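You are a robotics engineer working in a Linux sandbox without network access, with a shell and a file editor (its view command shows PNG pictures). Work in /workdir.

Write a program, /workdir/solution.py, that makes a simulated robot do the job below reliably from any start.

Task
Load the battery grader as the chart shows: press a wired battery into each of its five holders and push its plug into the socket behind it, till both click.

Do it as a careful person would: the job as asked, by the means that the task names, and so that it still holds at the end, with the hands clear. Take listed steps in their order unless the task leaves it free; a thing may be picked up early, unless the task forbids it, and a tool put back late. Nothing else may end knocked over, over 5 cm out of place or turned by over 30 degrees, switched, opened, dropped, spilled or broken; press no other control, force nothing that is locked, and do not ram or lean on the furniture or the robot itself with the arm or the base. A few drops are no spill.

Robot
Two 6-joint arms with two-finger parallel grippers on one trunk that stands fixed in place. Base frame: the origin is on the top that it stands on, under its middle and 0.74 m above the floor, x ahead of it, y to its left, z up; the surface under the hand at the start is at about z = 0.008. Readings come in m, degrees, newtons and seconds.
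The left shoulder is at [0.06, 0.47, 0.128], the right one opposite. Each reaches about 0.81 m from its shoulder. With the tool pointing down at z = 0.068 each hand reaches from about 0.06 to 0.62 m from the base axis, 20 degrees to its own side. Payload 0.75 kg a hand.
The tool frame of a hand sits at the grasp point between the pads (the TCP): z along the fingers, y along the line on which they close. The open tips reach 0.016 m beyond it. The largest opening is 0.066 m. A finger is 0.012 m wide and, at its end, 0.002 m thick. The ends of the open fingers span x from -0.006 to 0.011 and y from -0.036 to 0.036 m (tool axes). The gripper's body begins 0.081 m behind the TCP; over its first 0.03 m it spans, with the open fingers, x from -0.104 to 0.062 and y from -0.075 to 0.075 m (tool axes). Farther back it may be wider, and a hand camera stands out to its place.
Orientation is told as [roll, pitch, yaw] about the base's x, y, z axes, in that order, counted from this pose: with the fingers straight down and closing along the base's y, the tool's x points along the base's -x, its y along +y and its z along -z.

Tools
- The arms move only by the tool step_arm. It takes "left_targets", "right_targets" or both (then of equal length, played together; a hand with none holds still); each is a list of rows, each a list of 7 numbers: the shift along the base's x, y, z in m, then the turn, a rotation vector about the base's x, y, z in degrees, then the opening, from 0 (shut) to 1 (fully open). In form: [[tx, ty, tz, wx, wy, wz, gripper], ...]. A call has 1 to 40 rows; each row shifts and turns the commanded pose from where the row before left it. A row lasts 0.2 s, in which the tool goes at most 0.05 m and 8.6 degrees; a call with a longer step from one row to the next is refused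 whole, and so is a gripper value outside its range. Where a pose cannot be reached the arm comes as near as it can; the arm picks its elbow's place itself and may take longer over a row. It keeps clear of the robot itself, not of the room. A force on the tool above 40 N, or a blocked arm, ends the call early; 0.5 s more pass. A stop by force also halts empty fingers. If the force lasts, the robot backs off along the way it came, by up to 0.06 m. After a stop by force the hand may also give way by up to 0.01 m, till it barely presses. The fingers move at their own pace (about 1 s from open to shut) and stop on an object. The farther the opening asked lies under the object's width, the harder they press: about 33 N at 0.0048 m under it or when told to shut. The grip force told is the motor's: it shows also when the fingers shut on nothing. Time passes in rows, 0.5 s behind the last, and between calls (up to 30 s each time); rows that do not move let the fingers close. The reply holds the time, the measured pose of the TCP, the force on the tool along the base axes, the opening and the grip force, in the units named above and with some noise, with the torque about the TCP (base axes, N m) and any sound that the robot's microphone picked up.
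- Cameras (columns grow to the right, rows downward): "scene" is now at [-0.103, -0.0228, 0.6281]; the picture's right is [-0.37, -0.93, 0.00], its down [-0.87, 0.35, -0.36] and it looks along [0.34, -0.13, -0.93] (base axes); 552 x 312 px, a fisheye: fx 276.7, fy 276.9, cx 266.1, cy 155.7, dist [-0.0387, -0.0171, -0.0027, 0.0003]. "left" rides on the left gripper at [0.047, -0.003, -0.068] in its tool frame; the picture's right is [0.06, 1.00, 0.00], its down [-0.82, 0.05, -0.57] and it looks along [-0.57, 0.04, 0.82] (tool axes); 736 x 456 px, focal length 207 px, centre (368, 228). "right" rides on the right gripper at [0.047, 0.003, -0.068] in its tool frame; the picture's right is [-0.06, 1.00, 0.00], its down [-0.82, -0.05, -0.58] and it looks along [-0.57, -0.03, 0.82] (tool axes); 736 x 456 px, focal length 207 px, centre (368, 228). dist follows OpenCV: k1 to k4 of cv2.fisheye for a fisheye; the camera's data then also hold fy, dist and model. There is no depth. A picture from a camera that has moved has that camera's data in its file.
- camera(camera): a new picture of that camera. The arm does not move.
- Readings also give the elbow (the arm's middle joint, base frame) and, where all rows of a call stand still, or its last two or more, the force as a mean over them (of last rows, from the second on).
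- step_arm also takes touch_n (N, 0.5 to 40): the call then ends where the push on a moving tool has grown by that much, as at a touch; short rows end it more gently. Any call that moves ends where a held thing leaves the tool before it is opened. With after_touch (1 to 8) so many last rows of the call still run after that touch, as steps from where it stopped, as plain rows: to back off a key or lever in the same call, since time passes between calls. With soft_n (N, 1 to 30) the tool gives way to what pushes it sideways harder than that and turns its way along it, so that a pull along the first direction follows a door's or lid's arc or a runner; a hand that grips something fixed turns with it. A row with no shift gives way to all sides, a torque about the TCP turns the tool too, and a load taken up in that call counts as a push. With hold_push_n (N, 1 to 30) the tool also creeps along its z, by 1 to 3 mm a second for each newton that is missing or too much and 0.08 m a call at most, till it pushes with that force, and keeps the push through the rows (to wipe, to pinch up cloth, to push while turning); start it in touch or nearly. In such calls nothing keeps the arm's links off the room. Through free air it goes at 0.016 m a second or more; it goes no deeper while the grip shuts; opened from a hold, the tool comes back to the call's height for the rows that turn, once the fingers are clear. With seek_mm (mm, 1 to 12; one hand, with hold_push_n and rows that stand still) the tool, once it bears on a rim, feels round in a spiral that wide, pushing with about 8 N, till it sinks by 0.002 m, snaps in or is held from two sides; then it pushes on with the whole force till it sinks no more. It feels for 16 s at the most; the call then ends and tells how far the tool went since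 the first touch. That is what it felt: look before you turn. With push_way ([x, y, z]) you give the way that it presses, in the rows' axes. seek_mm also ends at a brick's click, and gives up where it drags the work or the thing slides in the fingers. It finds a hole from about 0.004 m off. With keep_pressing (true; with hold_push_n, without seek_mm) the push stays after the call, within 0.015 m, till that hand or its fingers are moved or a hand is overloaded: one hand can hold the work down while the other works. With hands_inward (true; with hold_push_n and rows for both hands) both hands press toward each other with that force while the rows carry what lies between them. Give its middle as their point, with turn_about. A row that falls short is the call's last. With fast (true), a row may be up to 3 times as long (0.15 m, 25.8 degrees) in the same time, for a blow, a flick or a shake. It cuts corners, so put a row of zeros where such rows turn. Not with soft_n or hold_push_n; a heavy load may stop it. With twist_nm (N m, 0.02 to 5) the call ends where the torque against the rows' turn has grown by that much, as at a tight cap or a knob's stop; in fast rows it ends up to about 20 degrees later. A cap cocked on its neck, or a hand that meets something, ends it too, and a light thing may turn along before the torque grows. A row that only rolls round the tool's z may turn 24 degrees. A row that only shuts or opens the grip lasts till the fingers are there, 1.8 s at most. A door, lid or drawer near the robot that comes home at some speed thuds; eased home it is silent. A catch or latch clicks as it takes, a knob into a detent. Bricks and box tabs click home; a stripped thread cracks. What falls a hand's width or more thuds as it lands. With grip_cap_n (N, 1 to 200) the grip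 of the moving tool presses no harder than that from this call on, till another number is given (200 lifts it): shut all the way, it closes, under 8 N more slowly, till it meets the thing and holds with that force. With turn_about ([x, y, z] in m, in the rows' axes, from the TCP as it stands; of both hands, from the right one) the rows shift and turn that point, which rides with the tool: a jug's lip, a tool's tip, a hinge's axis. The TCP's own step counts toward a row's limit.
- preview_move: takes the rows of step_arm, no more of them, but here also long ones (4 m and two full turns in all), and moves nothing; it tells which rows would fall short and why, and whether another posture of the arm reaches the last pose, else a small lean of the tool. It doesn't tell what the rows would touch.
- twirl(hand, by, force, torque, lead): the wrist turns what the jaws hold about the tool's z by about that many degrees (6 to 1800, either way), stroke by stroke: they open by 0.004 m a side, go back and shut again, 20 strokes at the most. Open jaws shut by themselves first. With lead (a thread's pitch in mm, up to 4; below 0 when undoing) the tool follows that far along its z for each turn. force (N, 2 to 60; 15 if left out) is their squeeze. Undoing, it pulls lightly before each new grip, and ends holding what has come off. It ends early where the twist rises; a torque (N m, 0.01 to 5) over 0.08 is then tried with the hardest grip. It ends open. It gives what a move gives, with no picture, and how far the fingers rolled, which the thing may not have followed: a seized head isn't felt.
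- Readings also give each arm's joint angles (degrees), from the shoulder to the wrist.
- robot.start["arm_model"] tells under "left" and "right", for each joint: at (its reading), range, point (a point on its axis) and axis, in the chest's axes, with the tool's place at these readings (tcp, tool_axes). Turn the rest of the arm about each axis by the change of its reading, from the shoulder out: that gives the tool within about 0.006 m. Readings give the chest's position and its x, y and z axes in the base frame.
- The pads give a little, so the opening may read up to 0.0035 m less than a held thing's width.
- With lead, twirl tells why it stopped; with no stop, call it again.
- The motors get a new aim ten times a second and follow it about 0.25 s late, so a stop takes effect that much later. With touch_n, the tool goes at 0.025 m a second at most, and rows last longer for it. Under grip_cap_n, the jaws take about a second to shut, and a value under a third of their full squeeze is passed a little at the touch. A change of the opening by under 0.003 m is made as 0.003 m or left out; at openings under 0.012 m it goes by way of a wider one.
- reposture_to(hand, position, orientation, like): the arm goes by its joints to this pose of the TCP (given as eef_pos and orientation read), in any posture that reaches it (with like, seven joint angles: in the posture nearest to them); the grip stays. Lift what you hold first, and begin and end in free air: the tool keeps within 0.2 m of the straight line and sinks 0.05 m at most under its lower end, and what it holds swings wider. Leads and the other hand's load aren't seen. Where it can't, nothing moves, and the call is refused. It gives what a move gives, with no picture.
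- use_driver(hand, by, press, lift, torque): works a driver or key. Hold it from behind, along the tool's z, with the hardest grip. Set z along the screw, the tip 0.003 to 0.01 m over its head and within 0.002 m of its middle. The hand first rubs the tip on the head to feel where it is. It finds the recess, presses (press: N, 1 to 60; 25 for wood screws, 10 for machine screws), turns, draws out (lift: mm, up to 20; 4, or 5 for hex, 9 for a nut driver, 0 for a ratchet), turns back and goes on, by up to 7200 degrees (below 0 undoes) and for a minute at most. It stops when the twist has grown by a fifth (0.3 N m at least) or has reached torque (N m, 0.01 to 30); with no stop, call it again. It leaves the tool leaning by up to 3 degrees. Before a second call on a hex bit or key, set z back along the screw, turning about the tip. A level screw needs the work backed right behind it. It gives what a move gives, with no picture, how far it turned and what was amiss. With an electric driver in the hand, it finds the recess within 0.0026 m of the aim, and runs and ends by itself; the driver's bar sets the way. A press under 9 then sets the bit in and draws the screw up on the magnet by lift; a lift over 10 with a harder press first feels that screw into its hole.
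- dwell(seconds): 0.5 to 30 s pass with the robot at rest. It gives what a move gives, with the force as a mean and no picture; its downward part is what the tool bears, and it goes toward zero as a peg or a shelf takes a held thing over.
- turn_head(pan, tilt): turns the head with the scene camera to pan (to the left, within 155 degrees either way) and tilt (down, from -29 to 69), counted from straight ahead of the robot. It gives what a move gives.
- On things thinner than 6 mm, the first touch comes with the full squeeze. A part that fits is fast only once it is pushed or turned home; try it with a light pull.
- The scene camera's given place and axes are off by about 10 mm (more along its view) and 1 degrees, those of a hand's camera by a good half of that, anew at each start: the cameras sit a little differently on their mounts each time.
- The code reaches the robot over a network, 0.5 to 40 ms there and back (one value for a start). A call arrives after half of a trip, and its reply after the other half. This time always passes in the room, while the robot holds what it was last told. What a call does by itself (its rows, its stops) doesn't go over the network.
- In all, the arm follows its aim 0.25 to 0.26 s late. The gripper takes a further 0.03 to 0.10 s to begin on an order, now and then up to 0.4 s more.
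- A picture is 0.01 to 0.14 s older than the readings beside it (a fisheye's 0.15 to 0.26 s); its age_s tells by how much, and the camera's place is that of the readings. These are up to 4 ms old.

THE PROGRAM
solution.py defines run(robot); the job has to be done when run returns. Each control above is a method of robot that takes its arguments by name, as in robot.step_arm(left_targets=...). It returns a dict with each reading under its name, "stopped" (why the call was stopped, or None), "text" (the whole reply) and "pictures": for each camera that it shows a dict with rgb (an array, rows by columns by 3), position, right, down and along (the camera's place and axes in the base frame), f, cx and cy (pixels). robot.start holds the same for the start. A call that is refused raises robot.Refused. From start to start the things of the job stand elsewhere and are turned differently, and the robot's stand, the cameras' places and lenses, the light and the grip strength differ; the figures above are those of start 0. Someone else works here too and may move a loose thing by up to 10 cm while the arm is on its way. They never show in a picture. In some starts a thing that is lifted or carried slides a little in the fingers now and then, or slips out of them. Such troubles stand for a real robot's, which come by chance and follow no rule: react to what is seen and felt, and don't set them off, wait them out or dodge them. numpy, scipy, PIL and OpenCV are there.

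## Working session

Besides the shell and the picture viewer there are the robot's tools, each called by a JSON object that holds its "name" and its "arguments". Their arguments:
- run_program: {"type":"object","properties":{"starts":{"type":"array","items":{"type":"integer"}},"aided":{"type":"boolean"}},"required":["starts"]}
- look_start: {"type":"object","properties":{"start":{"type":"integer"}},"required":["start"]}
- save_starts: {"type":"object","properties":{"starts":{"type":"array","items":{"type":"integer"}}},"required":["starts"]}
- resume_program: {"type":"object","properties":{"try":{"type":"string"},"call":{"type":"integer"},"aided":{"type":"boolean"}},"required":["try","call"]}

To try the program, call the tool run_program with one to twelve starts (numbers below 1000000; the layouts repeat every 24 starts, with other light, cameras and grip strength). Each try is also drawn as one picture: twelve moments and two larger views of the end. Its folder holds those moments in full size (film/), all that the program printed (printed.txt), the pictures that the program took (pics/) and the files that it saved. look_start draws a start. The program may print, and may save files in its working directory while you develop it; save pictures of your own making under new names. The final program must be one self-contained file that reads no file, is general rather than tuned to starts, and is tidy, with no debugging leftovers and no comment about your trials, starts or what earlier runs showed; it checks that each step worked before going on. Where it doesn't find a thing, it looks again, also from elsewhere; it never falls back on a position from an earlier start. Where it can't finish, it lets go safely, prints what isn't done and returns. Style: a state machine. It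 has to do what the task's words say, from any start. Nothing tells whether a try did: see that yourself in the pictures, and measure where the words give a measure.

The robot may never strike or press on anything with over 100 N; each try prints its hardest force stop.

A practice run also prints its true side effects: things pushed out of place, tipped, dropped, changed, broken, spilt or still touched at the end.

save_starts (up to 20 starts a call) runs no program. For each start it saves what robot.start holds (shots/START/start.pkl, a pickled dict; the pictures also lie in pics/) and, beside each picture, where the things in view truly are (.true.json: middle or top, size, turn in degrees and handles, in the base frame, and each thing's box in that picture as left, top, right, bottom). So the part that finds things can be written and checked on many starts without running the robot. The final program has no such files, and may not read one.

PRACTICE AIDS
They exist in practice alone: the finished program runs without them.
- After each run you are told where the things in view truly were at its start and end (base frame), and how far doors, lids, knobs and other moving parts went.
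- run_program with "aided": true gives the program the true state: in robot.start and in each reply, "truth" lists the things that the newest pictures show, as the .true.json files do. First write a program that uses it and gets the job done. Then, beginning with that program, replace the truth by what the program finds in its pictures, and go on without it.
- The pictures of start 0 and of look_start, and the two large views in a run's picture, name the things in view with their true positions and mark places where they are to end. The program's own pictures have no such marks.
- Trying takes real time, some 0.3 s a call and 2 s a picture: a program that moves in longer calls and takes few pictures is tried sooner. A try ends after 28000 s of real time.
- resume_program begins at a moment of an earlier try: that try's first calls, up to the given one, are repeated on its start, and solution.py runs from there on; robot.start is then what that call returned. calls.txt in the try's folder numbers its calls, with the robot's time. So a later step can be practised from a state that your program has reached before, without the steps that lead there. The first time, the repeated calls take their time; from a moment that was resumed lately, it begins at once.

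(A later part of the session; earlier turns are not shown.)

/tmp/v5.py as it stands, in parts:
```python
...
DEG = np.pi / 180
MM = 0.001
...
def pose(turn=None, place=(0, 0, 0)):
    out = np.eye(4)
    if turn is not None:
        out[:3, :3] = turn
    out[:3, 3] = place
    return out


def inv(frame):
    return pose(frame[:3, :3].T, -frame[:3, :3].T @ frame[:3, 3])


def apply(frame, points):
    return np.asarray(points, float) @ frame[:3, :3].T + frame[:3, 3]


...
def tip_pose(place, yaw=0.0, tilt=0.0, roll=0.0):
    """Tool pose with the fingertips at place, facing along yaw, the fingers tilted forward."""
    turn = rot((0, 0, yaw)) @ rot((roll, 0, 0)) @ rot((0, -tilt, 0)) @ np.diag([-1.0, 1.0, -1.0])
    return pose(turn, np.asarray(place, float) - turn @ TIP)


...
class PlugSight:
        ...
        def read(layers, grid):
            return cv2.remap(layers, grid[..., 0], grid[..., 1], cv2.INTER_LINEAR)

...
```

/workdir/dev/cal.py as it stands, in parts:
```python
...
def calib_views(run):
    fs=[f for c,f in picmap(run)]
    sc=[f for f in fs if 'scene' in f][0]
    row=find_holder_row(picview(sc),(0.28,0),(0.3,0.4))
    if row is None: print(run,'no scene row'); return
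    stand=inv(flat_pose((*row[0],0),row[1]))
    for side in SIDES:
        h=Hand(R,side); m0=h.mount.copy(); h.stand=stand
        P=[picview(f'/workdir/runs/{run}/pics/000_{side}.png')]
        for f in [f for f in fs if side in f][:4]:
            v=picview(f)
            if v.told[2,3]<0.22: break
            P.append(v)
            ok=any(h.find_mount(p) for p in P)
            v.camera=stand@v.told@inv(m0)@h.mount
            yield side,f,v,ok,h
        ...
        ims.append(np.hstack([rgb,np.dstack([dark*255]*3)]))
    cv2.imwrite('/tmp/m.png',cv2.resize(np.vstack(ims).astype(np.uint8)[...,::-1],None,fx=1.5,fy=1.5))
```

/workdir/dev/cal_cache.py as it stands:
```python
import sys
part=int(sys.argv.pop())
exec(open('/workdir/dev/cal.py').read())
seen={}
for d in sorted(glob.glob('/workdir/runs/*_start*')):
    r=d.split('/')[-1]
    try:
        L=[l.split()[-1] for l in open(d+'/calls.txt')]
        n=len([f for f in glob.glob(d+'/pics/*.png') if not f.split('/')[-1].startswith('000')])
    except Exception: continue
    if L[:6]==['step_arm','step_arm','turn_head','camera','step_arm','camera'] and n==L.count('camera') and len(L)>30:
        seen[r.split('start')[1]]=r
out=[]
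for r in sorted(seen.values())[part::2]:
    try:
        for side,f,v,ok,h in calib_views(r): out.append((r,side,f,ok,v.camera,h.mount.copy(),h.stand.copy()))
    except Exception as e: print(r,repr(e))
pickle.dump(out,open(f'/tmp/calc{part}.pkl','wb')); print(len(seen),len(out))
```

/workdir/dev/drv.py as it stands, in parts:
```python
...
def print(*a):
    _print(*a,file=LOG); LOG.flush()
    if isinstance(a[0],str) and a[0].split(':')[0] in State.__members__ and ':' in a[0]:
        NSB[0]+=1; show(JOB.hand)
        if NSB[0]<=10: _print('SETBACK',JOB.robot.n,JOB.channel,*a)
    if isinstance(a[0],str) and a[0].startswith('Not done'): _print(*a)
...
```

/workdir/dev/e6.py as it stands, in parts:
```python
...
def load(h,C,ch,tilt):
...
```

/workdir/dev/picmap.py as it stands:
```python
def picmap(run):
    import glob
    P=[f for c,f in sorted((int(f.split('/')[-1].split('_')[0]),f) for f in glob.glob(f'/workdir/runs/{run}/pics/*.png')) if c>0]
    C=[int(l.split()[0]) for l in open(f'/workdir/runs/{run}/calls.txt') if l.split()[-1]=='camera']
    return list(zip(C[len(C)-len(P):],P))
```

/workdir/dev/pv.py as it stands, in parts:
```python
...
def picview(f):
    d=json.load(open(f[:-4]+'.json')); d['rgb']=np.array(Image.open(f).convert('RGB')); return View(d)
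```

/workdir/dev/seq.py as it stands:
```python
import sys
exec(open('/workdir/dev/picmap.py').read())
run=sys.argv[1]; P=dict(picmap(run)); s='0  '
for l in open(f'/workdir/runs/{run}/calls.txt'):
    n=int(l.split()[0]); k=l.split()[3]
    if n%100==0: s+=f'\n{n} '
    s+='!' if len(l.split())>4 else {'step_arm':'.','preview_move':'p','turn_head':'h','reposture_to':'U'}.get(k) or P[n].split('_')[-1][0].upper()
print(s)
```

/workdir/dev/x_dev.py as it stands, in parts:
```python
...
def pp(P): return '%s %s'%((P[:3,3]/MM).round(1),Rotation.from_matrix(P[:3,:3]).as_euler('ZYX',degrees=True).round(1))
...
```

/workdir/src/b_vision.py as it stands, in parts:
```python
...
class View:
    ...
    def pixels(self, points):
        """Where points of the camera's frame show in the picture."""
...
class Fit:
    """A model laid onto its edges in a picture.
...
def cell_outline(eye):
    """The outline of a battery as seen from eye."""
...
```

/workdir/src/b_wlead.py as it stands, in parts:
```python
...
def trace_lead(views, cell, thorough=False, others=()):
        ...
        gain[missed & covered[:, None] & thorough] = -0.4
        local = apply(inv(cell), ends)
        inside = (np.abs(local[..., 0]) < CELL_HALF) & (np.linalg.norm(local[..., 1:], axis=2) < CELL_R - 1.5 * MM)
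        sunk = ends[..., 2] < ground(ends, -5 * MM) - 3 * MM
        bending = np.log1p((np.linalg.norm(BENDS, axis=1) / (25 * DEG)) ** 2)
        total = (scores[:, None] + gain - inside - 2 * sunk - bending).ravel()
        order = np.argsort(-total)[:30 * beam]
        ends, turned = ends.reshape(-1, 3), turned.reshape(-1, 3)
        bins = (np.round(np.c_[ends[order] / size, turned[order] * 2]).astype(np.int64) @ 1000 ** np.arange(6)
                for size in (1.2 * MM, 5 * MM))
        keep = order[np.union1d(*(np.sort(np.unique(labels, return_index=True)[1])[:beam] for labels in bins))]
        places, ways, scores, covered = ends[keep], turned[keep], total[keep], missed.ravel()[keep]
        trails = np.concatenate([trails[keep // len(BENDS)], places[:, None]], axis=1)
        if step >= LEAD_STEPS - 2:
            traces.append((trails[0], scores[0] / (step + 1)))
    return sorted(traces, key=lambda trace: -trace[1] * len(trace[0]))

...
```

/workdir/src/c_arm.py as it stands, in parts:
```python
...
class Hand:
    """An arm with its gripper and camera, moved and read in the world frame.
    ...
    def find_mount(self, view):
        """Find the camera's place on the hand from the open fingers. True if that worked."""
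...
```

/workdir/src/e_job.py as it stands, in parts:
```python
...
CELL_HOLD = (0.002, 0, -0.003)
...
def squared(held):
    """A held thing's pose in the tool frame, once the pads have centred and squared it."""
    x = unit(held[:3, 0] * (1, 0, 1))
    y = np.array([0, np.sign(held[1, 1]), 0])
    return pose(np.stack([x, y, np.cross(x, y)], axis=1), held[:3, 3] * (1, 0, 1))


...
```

```bash
cd /workdir && cat > dev/hc.py <<'E'
import sys
args=sys.argv[1:]; sys.argv=sys.argv[:1]
exec(open('/workdir/dev/cal.py').read())
def mount_of(run,side):
    h=Hand(R,side)
    for f in [f'/workdir/runs/{run}/pics/000_{side}.png']+[f for c,f in picmap(run) if side in f][:2]:
        if h.find_mount(picview(f)): return h.mount
SP=[1e-4,3*DEG,1.5*DEG,0.005,0.001,0.003]
G=squared(inv(tip_pose(CELL_HOLD,0,15*DEG)))
def fits_of(v,m,g=G): return [Fit(v,cell_outline,m,g@pose(None,(x,0,0)),SP,(12,6,3,2)) for x in (0,-0.008,0.008)]
def tile(v,m,fit,k=5,label=''):
    seen=inv(m)@fit.pose; E=cell_outline(inv(seen)[:3,3]); p=v.pixels(apply(seen,E[:,:3])); q=v.pixels(apply(seen,fit.matched[:,:3]))
    c=v.pixels(apply(inv(m)@G,np.array([-0.012,0,0]))).astype(int); x0,y0=c[0]-45,max(c[1]-95,0)
    im=cv2.resize(np.ascontiguousarray(v.rgb[y0:y0+190,x0:x0+90,::-1]),None,fx=k,fy=k,interpolation=cv2.INTER_CUBIC)
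    for P,col in ((p,(0,0,255)),(q,(0,255,0))):
        for a in P: cv2.circle(im,tuple(((a-(x0,y0)+0.5)*k).astype(int)),2 if k>2 else 1,col,-1)
    im=np.ascontiguousarray(im[::-1,::-1]); cv2.putText(im,'%s %d %.1f'%(label,fit.count,(inv(G)@fit.pose)[0,3]/MM),(2,12),0,0.45,(0,255,255),1); return im
if args:
    T=[]
    for a in args:
        run,n=a.split(':'); f=next(p for c,p in picmap(run) if c>=int(n)); v=picview(f); m=mount_of(run,f[:-4].split('_')[-1])
        F=fits_of(v,m); print(a,[(x.count,pp(inv(G)@x.pose)) for x in F]); T.append(tile(v,m,max(F,key=lambda x:x.count),4))
    cv2.imwrite('/tmp/m.png',np.hstack(T))
E
for r in 115_start600045 115_start600043 113_start600025; do python3 dev/seq.py $r | sed -n 2,4p; done
```

```text
100 p.Lp...p.R.R......R.R...................hSp.L..L.......L.L.................hSp.R.R.......R.R........
200 ............R......hSp.Rp.Rp.Rp.Rp.R.p.R..R.......R.R..................hSppppppppppppp..L..........L
300 ..hSp.Lp.Lp.Lp.Lp.Lp.Lp.Lp.Lp.Lp.L.p.L..L.........L.L..................hSp.L.L........L.L...........
100 .Lp.Lp.L.p.L...L..........L.L....................L.......hSp.Rp.Rp.Rp.Rp.R.p.R..R...........R.R.....
200 ................hSp.R.R........R.R.................hSp.R..R..........R.R...................hSp.L..L.
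300 .........L.L....................................hSp.L...L.........L.L................p.Lp.Lp.Lp.Lp.L
100 Lp.L.p.L..L.........L.L.............................L.......hSp.Rp.Rp.Rp.Rp.R.p.R..R..........R.R...
200 .............hSp.L..L........L.L....................hSppp.R..R.........R.R..................hSp.L..L
300 .......L.L..................hSp..R...........R..hSp.Rp.Rp.Rp.Rp.R.p.R...R..........R.R..............
```

```bash
cd /workdir && python3 dev/hc.py 115_start600045:191 115_start600043:128 113_start600025:122 115_start600035:124
```

```text
115_start600045:191 [(46, '[-2.   0.2  1.5] [-0.4 -2.8  0. ]'), (47, '[-2.1  0.2  1.5] [-0.4 -2.7  0. ]'), (49, '[2.6 0.1 0.3] [-0.4  0.8 -0. ]')]
115_start600043:128 [(44, '[-1.1  0.1  0.1] [-0.  -2.4  0. ]'), (46, '[-1.1  0.1  0.1] [-0.  -2.5  0. ]'), (37, '[ 2.3  0.1 -0.7] [-0.   0.5 -0. ]')]
113_start600025:122 [(39, '[ 2.   0.  -1.1] [-0.2  1.4 -0. ]'), (49, '[-2.6  0.1 -0.2] [-0.1 -2.4  0. ]'), (41, '[ 2.   0.  -1.2] [-0.2  1.4 -0. ]')]
115_start600035:124 [(47, '[ 0.8 -0.1 -0.6] [-0.1  0.9 -0. ]'), (54, '[-3.  -0.   0.3] [ 0.2 -2.5 -0. ]'), (47, '[ 0.8 -0.1 -0.6] [-0.1  0.9 -0. ]')]
```

View /tmp/m.png

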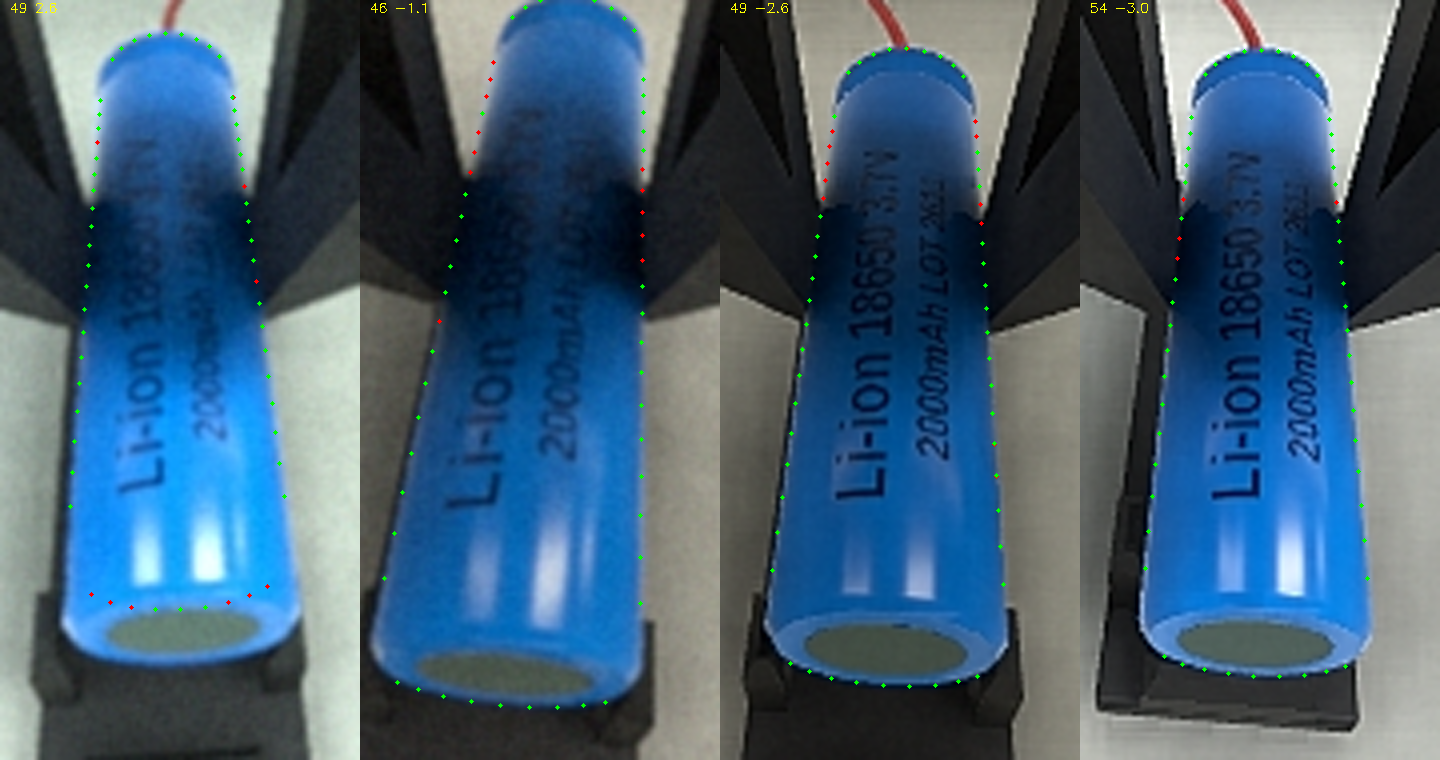

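```bash
cd /workdir && cat > solution.py <<'E'
def run(robot):
    r=robot.start
    print({k:v for k,v in r.items() if k.startswith('left') or k=='stopped'}); print([l for l in r['text'].split('\n') if 'heard' in l or 'reach' in l])
    r=robot.camera(camera='left')
    print([t for t in r.get('truth',[]) if t['name']=='wired battery'])
E
sed -n 128,150p runs/115_start600043/calls.txt | tr '\n' ';'; echo; sed -n 122,153p runs/113_start600025/calls.txt | tr '\n' ';'; echo;  sed -n 374,398p runs/115_start600035/calls.txt | tr '\n' ';'
```

```text
128 119.5 s camera;129 120.5 s step_arm;130 121.4 s step_arm;131 122.3 s step_arm;132 123.3 s step_arm;133 124.2 s step_arm;134 125.2 s step_arm;135 126.1 s step_arm;136 127.0 s step_arm;137 127.9 s step_arm;138 128.9 s step_arm;139 129.8 s step_arm;140 130.7 s step_arm;141 131.9 s step_arm;142 132.8 s step_arm;143 134.1 s step_arm;144 135.1 s step_arm;145 136.2 s step_arm;146 137.1 s step_arm;147 139.1 s step_arm;148 140.6 s step_arm;149 140.6 s camera;150 141.6 s step_arm;
122 113.6 s camera;123 114.5 s step_arm;124 115.5 s step_arm;125 116.4 s step_arm;126 117.3 s step_arm;127 118.3 s step_arm;128 119.6 s step_arm;129 120.5 s step_arm;130 121.5 s step_arm;131 122.4 s step_arm;132 123.3 s step_arm;133 124.2 s step_arm;134 125.2 s step_arm;135 126.1 s step_arm;136 127.0 s step_arm;137 128.0 s step_arm;138 128.9 s step_arm;139 129.8 s step_arm;140 130.7 s step_arm;141 131.7 s step_arm;142 132.6 s step_arm;143 133.5 s step_arm;144 134.4 s step_arm;145 135.4 s step_arm;146 136.5 s step_arm;147 137.4 s step_arm;148 138.4 s step_arm;149 139.3 s step_arm;150 141.0 s step_arm;151 142.6 s step_arm;152 142.6 s camera;153 143.6 s step_arm;
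374 354.7 s step_arm;375 354.7 s camera;376 355.6 s step_arm;377 356.6 s step_arm;378 357.5 s step_arm;379 358.4 s step_arm;380 359.3 s step_arm;381 360.2 s step_arm;382 361.2 s step_arm;383 362.1 s step_arm;384 363.0 s step_arm;385 363.9 s step_arm;386 364.9 s step_arm;387 365.8 s step_arm;388 366.7 s step_arm;389 367.6 s step_arm;390 368.5 s step_arm;391 369.7 s step_arm;392 370.6 s step_arm;393 371.5 s step_arm;394 372.4 s step_arm;395 374.1 s step_arm;396 375.7 s step_arm;397 375.7 s camera;398 376.7 s step_arm;
```

{"name": "resume_program", "arguments": {"try": "115_start600035", "call": 145, "aided": true}}

```text
start 600035: the program ran to its end; ended at 134 s after 1 calls; force stops 0; side effects: bg cell3 is still touched; picture: runs/117_start600035/film.png
truly, at the start (base frame, m): red battery lead middle [0.215, 0.314, 0.003]; wired battery middle [0.116, 0.302, 0.009], turned -87.0 degrees; white lead plug middle [0.295, 0.312, 0.004], turned -87.0 degrees; red battery lead middle [0.219, 0.252, 0.003]; wired battery middle [0.119, 0.265, 0.009], turned -92.0 degrees; white lead plug middle [0.299, 0.259, 0.004], turned -92.0 degrees; red battery lead middle [0.227, 0.168, 0.003]; wired battery middle [0.13, 0.144, 0.009], turned -81.0 degrees; white lead plug middle [0.307, 0.173, 0.004], turned -81.0 degrees; red battery lead middle [0.42, -0.376, 0.003]; wired battery middle [0.344, -0.31, 0.009], turned -125.0 degrees; red battery lead middle [0.261, -0.435, 0.003]; wired battery middle [0.174, -0.383, 0.009], turned -126.0 degrees; white lead plug middle [0.32, -0.488, 0.004], turned -126.0 degrees; loading chart middle [0.616, -0.156, 0.133], turned -92.0 degrees
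truly, at the end (base frame, m): wired battery middle [0.116, 0.302, 0.009], turned -87.0 degrees; wired battery middle [0.119, 0.265, 0.009], turned -92.0 degrees; red battery lead middle [0.367, -0.066, 0.036]; wired battery middle [0.274, -0.079, 0.024], turned -90.0 degrees; white lead plug middle [0.432, -0.061, 0.081], turned -83.0 degrees; red battery lead middle [0.42, -0.376, 0.003]; wired battery middle [0.344, -0.31, 0.009], turned -125.0 degrees; white lead plug middle [0.49, -0.414, 0.004], turned -125.0 degrees; red battery lead middle [0.261, -0.435, 0.003]; wired battery middle [0.174, -0.383, 0.009], turned -126.0 degrees; white lead plug middle [0.32, -0.488, 0.004], turned -126.0 degrees; loading chart middle [0.616, -0.156, 0.133], turned -92.0 degrees
{'stopped': None, 'left_eef_pos': [0.2782, -0.0777, 0.0358], 'left_orientation': [-3.7, -13.3, -0.8], 'left_force': [3.2, -10.9, 19.7], 'left_moment': [-0.02, 0.12, -0.05], 'left_width': 0.0173, 'left_grasp_force': 26.0, 'left_joint angles': [72.1, 49.0, 0.0, 50.6, -11.9, 72.8, 73.6], 'left_elbow': [0.142, 0.2171, 0.2801], "left joints allow a turn about the tool's z of": [240.0, -100.0]}
[]
[{'name': 'wired battery', 'centre': [0.116, 0.302, 0.009], 'size': [0.018, 0.065, 0.018], 'yaw': -87.0, 'tilt': 0, 'foot_top_z': [0.0, 0.018]}, {'name': 'wired battery', 'centre': [0.119, 0.265, 0.009], 'size': [0.018, 0.065, 0.018], 'yaw': -92.0, 'tilt': 0, 'foot_top_z': [0.0, 0.018]}, {'name': 'wired battery', 'centre': [0.274, -0.079, 0.024], 'size': [0.018, 0.065, 0.018], 'yaw': -90.0, 'tilt': 5, 'foot_top_z': [0.012, 0.036]}, {'name': 'wired battery', 'centre': [0.344, -0.31, 0.009], 'size': [0.018, 0.065, 0.018], 'yaw': -125.0, 'tilt': 0, 'foot_top_z': [0.0, 0.018]}, {'name': 'wired battery', 'centre': [0.174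, -0.383, 0.009], 'size': [0.018, 0.065, 0.018], 'yaw': -126.0, 'tilt': 0, 'foot_top_z': [0.0, 0.018]}]
```

{"name": "resume_program", "arguments": {"try": "115_start600043", "call": 140, "aided": true}}

```text
start 600043: the program ran to its end; ended at 131 s after 1 calls; force stops 0; side effects: bg cell3 is still touched; picture: runs/118_start600043/film.png
truly, at the start (base frame, m): red battery lead middle [0.414, 0.379, 0.003]; wired battery middle [0.322, 0.339, 0.009], turned -71.0 degrees; white lead plug middle [0.491, 0.399, 0.004], turned -71.0 degrees; red battery lead middle [0.315, 0.269, 0.003]; wired battery middle [0.215, 0.274, 0.009], turned -87.0 degrees; white lead plug middle [0.394, 0.283, 0.004], turned -87.0 degrees; red battery lead middle [0.336, 0.162, 0.003]; wired battery middle [0.242, 0.129, 0.009], turned -75.0 degrees; white lead plug middle [0.415, 0.174, 0.004], turned -75.0 degrees; red battery lead middle [0.188, -0.323, 0.003]; wired battery middle [0.092, -0.295, 0.009], turned -101.0 degrees; white lead plug middle [0.268, -0.329, 0.004], turned -101.0 degrees; red battery lead middle [0.359, -0.356, 0.003]; wired battery middle [0.276, -0.411, 0.009], turned -61.0 degrees; white lead plug middle [0.433, -0.325, 0.004], turned -61.0 degrees; loading chart middle [0.61, -0.07, 0.133], turned -90.0 degrees
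truly, at the end (base frame, m): wired battery middle [0.215, 0.274, 0.009], turned -87.0 degrees; red battery lead middle [0.378, -0.069, 0.046]; wired battery middle [0.283, -0.08, 0.024], turned -91.0 degrees; white lead plug middle [0.45, -0.073, 0.078], turned -87.0 degrees; red battery lead middle [0.188, -0.323, 0.003]; wired battery middle [0.092, -0.295, 0.009], turned -101.0 degrees; white lead plug middle [0.268, -0.329, 0.004], turned -101.0 degrees; red battery lead middle [0.359, -0.356, 0.003]; wired battery middle [0.276, -0.411, 0.009], turned -61.0 degrees; loading chart middle [0.61, -0.07, 0.133], turned -90.0 degrees
{'stopped': None, 'left_eef_pos': [0.2839, -0.0855, 0.0334], 'left_orientation': [-7.5, -15.1, 6.1], 'left_force': [0.7, -4.5, 24.8], 'left_moment': [-0.06, 0.07, -0.1], 'left_width': 0.0172, 'left_grasp_force': 28.0, 'left_joint angles': [72.4, 49.4, 0.0, 50.9, -14.0, 69.7, 81.1], 'left_elbow': [0.141, 0.2159, 0.2779], "left joints allow a turn about the tool's z of": [250.0, -90.0]}
[]
[{'name': 'wired battery', 'centre': [0.322, 0.339, 0.009], 'size': [0.018, 0.065, 0.018], 'yaw': -71.0, 'tilt': 0, 'foot_top_z': [0.0, 0.018]}, {'name': 'wired battery', 'centre': [0.215, 0.274, 0.009], 'size': [0.018, 0.065, 0.018], 'yaw': -87.0, 'tilt': 0, 'foot_top_z': [0.0, 0.018]}, {'name': 'wired battery', 'centre': [0.283, -0.08, 0.024], 'size': [0.018, 0.065, 0.018], 'yaw': -91.0, 'tilt': 8, 'foot_top_z': [0.011, 0.037]}, {'name': 'wired battery', 'centre': [0.092, -0.295, 0.009], 'size': [0.018, 0.065, 0.018], 'yaw': -101.0, 'tilt': 0, 'foot_top_z': [0.0, 0.018]}, {'name': 'wired battery', 'centre': [0.276, -0.411, 0.009], 'size': [0.018, 0.065, 0.018], 'yaw': -61.0, 'tilt': 0, 'foot_top_z': [0.0, 0.018]}]
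```

{"name": "resume_program", "arguments": {"try": "113_start600025", "call": 143, "aided": true}}

```text
start 600025: the program ran to its end; ended at 134 s after 1 calls; force stops 0; side effects: bg cell3 is still touched; picture: runs/119_start600025/film.png
truly, at the start (base frame, m): red battery lead middle [0.389, 0.429, 0.003]; wired battery middle [0.289, 0.429, 0.009], turned -94.0 degrees; white lead plug middle [0.468, 0.416, 0.004], turned -94.0 degrees; red battery lead middle [0.316, 0.286, 0.003]; wired battery middle [0.22, 0.314, 0.009], turned -101.0 degrees; white lead plug middle [0.396, 0.279, 0.004], turned -101.0 degrees; red battery lead middle [0.411, 0.225, 0.003]; wired battery middle [0.312, 0.21, 0.009], turned -86.0 degrees; white lead plug middle [0.491, 0.223, 0.004], turned -86.0 degrees; red battery lead middle [0.284, -0.231, 0.008]; wired battery middle [0.274, -0.221, 0.009], turned 53.0 degrees; white lead plug middle [0.359, -0.251, 0.004], turned -95.0 degrees; red battery lead middle [0.306, -0.394, 0.003]; wired battery middle [0.22, -0.444, 0.009], turned -65.0 degrees; white lead plug middle [0.382, -0.368, 0.004], turned -65.0 degrees; loading chart middle [0.656, -0.015, 0.133], turned -89.0 degrees
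truly, at the end (base frame, m): wired battery middle [0.289, 0.429, 0.009], turned -94.0 degrees; wired battery middle [0.22, 0.314, 0.009], turned -101.0 degrees; red battery lead middle [0.421, -0.018, 0.039]; wired battery middle [0.329, -0.03, 0.023], turned -90.0 degrees; white lead plug middle [0.487, -0.018, 0.083], turned -84.0 degrees; red battery lead middle [0.284, -0.231, 0.008]; wired battery middle [0.274, -0.221, 0.009], turned 53.0 degrees; white lead plug middle [0.359, -0.251, 0.004], turned -95.0 degrees; red battery lead middle [0.306, -0.394, 0.003]; wired battery middle [0.22, -0.444, 0.009], turned -65.0 degrees; white lead plug middle [0.382, -0.368, 0.004], turned -65.0 degrees; loading chart middle [0.656, -0.015, 0.133], turned -89.0 degrees
{'stopped': None, 'left_eef_pos': [0.3381, -0.0308, 0.0371], 'left_orientation': [4.4, -18.3, -5.9], 'left_force': [4.2, -7.7, 20.4], 'left_moment': [-0.15, 0.08, -0.02], 'left_width': 0.0173, 'left_grasp_force': 25.4, 'left_joint angles': [67.2, 46.9, 0.0, 55.4, -18.9, 73.6, 66.7], 'left_elbow': [0.1612, 0.231, 0.29], "left joints allow a turn about the tool's z of": [240.0, -100.0]}
[]
[{'name': 'wired battery', 'centre': [0.289, 0.429, 0.009], 'size': [0.018, 0.065, 0.018], 'yaw': -94.0, 'tilt': 0, 'foot_top_z': [0.0, 0.018]}, {'name': 'wired battery', 'centre': [0.22, 0.314, 0.009], 'size': [0.018, 0.065, 0.018], 'yaw': -101.0, 'tilt': 0, 'foot_top_z': [0.0, 0.018]}, {'name': 'wired battery', 'centre': [0.329, -0.03, 0.023], 'size': [0.018, 0.065, 0.018], 'yaw': -90.0, 'tilt': 4, 'foot_top_z': [0.012, 0.034]}, {'name': 'wired battery', 'centre': [0.274, -0.221, 0.009], 'size': [0.018, 0.065, 0.018], 'yaw': 53.0, 'tilt': 0, 'foot_top_z': [0.0, 0.018]}, {'name': 'wired battery', 'centre': [0.22, -0.444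, 0.009], 'size': [0.018, 0.065, 0.018], 'yaw': -65.0, 'tilt': 0, 'foot_top_z': [0.0, 0.018]}]
```

```bash
cd /workdir && cp bak/final_v7.py solution.py && cat > dev/hc_cache.py <<'E'
import sys
part=int(sys.argv.pop())
exec(open('/workdir/dev/hc.py').read())
C=pickle.load(open('/tmp/calc0.pkl','rb'))+pickle.load(open('/tmp/calc1.pkl','rb'))
M={(r,s):(m,st) for r,s,f,ok,cam,m,st in C}
out=[]
for r in sorted({k[0] for k in M})[part::2]:
    for c,f in picmap(r):
        side=f[:-4].split('_')[-1]
        if side=='scene' or c<30 or (r,side) not in M: continue
        m,st=M[r,side]; d=json.load(open(f[:-4]+'.json')); p=apply(st,d['position'])
        if not(-0.12<p[0]<-0.03 and abs(p[1])<0.2 and 0.08<p[2]<0.15): continue
        v=picview(f); F=fits_of(v,m)
        if max(x.count for x in F)>=36: out.append((r,c,f,m))
pickle.dump(out,open(f'/tmp/hc{part}.pkl','wb')); print(len(out))
E
export OMP_NUM_THREADS=1 OPENBLAS_NUM_THREADS=1; (python3 dev/cal_cache.py 0 & python3 dev/cal_cache.py 1; wait); (time python3 dev/hc_cache.py 0) & python3 dev/hc_cache.py 1; wait
```

```text
164 192
164 197
834
853
real	0m51.037s
user	0m36.094s
sys	0m1.177s
```

```bash
cd /workdir && cat > /tmp/t_hc.py <<'E'
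import sys
part=int(sys.argv.pop())
exec(open('/workdir/dev/hc.py').read())
H=pickle.load(open(f'/tmp/hc{part}.pkl','rb'))
out=[]
for r,c,f,m in H:
    v=picview(f); row={}
    for name,reaches in (('a',(12,6,3,2)),('b',(6,3,2))):
        for x in range(-12,13,2):
            F=Fit(v,cell_outline,m,G@pose(None,(x*MM,0,0)),SP,reaches)
            row[name,x]=(F.count,int((F.matched[:,0]<-0.03).sum()),int((F.matched[:,0]>0.03).sum()),(inv(G)@F.pose)[0,3]/MM,F.pose)
    out.append((r,c,f,m,row))
pickle.dump(out,open(f'/tmp/hcf{part}.pkl','wb'))
E
export OMP_NUM_THREADS=1 OPENBLAS_NUM_THREADS=1; (time python3 /tmp/t_hc.py 0) & python3 /tmp/t_hc.py 1; wait
cat > /tmp/t_hc2.py <<'E'
import pickle,numpy as np
from collections import Counter
D=pickle.load(open('/tmp/hcf0.pkl','rb'))+pickle.load(open('/tmp/hcf1.pkl','rb'))
ref=[max(d[4].values(),key=lambda f:f[0]+3*f[1]) for d in D]
print(Counter(f[1] for f in ref), np.percentile([f[3] for f in ref],[0,1,10,50,90,99,100]).round(1))
for name in 'ab':
  for starts in ((0,-8,8),(0,-4,4,-8,8)):
    for w in (0,2,3):
        res=[]
        for o in (-4,-2,0,2,4):
            res.append(sum(abs(max((d[4][name,x+o] for x in starts),key=lambda f:f[0]+w*f[1])[3]-r[3])>1 for d,r in zip(D,ref) if r[1]>=7))
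        print(name,starts,w,res)
print([(d[0],d[1],r[:3],round(r[3],1)) for d,r in zip(D,ref) if r[1]<7])
E
python3 /tmp/t_hc2.py | sed 's/np.int64//g; s/np.float64//g' | cut -c1-1800
```

```text
Counter({9: 1541, 5: 48, 8: 44, 6: 18, 4: 18, 7: 17, 3: 1}) [-6.4 -5.7 -4.4 -3.1 -1.7  0.8  4.9]
a (0, -8, 8) 0 [(22), (29), (61), (64), (39)]
a (0, -8, 8) 2 [(10), (21), (34), (27), (13)]
a (0, -8, 8) 3 [(10), (21), (34), (25), (13)]
a (0, -4, 4, -8, 8) 0 [(22), (31), (28), (38), (41)]
a (0, -4, 4, -8, 8) 2 [(2), (7), (2), (7), (7)]
a (0, -4, 4, -8, 8) 3 [(2), (4), (2), (5), (7)]
b (0, -8, 8) 0 [(288), (161), (948), (830), (304)]
b (0, -8, 8) 2 [(277), (148), (935), (795), (277)]
b (0, -8, 8) 3 [(277), (148), (936), (794), (277)]
b (0, -4, 4, -8, 8) 0 [(166), (57), (177), (71), (189)]
b (0, -4, 4, -8, 8) 2 [(146), (28), (148), (30), (153)]
b (0, -4, 4, -8, 8) 3 [(146), (27), (146), (29), (151)]
[('076_start87', 120, (45, 5, 9), (-0.7)), ('076_start87', 122, (45, 5, 9), (-0.7)), ('076_start90', 527, (24, 6, 0), (2.7)), ('078_start73', 195, (49, 6, 9), (0.6)), ('078_start73', 197, (48, 5, 9), (0.6)), ('082_start4818', 272, (49, 6, 9), (-3.4)), ('083_start4815', 121, (48, 5, 9), (-0.9)), ('083_start4815', 123, (41, 6, 0), (-3.2)), ('085_start720022', 215, (49, 5, 9), (-0.7)), ('085_start720022', 217, (49, 5, 9), (-0.7)), ('086_start720028', 310, (47, 5, 9), (1.6)), ('086_start720028', 312, (41, 6, 0), (-1.0)), ('086_start720031', 197, (53, 5, 9), (1.2)), ('086_start720031', 199, (44, 4, 9), (1.3)), ('092_start240064', 236, (52, 6, 9), (-1.3)), ('092_start240064', 238, (51, 5, 9), (-1.3)), ('092_start240101', 413, (43, 5, 3), (4.1)), ('092_start360045', 316, (39, 5, 0), (-1.8)), ('093_start360003', 298, (47, 5, 9), (0.3)), ('093_start360003', 300, (43, 5, 9), (-2.7)), ('093_start360025',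 193, (48, 5, 9), (0.6)), ('093_start360025', 195, (47, 5, 9), (0.5)), ('094_start360010', 334, (47, 5, 9), (0.9)), ('094_start360010', 336, (48, 5, 9), (0.9)), ('094_start360015', 124, (42, 4, 9), (-4.2)), ('094_start360015', 126, (41, 6, 9), (-4.3)), ('095_start240088', 315, (46, 4, 9), (0.5)), ('095_start240088', 317, (47, 5, 9), (0.5)), ('095_start360017', 397, (42, 5, 8), (1.2)), ('108_start480025', 193, (46, 4, 9), (0.0)), ('108_start480025', 195, (44, 4, 9), (-0.0)), ('109_start600004', 337, (51, 5, 9), (0.0)), ('109_start600004', 339, (51, 5, 9), (0.1)), ('110_start600010', 272, (39, 5, 9), (0.8)), ('110_start600010', 274, (38, 5, 9), (0.8)), ('113_start600040', 335, (46, 5, 9), (0.4)), ('113_start600040', 337, (47, 5, 9), (0.4)), ('114_start600027', 311, (41, 5, 9), (-0.1)), ('114_start600027', 313, (43, 5, 9), (-0.1)), ('114_start600029', 248, (44, 4, 9), (0.1)), ('114_st
real	2m33.013s
user	2m30.273s
sys	0m0.439s
```

```bash
cd /workdir && cat > /tmp/t_hc3.py <<'E'
exec(open('/workdir/dev/hc.py').read())
D=pickle.load(open('/tmp/hcf0.pkl','rb'))+pickle.load(open('/tmp/hcf1.pkl','rb'))
T=[]; last=None
for r,c,f,m,row in D:
    b=max(row.values(),key=lambda f:f[0]+3*f[1])
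    if b[1]<7 and r!=last:
        last=r; v=picview(f); F=Fit(v,cell_outline,m,b[4],SP,(2,)); T.append(tile(v,m,F,3,r[-6:])[-260:]); cv2.putText(T[-1],r[-6:]+' %d'%c,(2,12),0,0.5,(0,255,255),1)
T=T[:18]
cv2.imwrite('/tmp/m.png',np.vstack([np.hstack(T[i:i+6]) for i in range(0,18,6)]))
E
python3 /tmp/t_hc3.py
```

```text
(no output)
```

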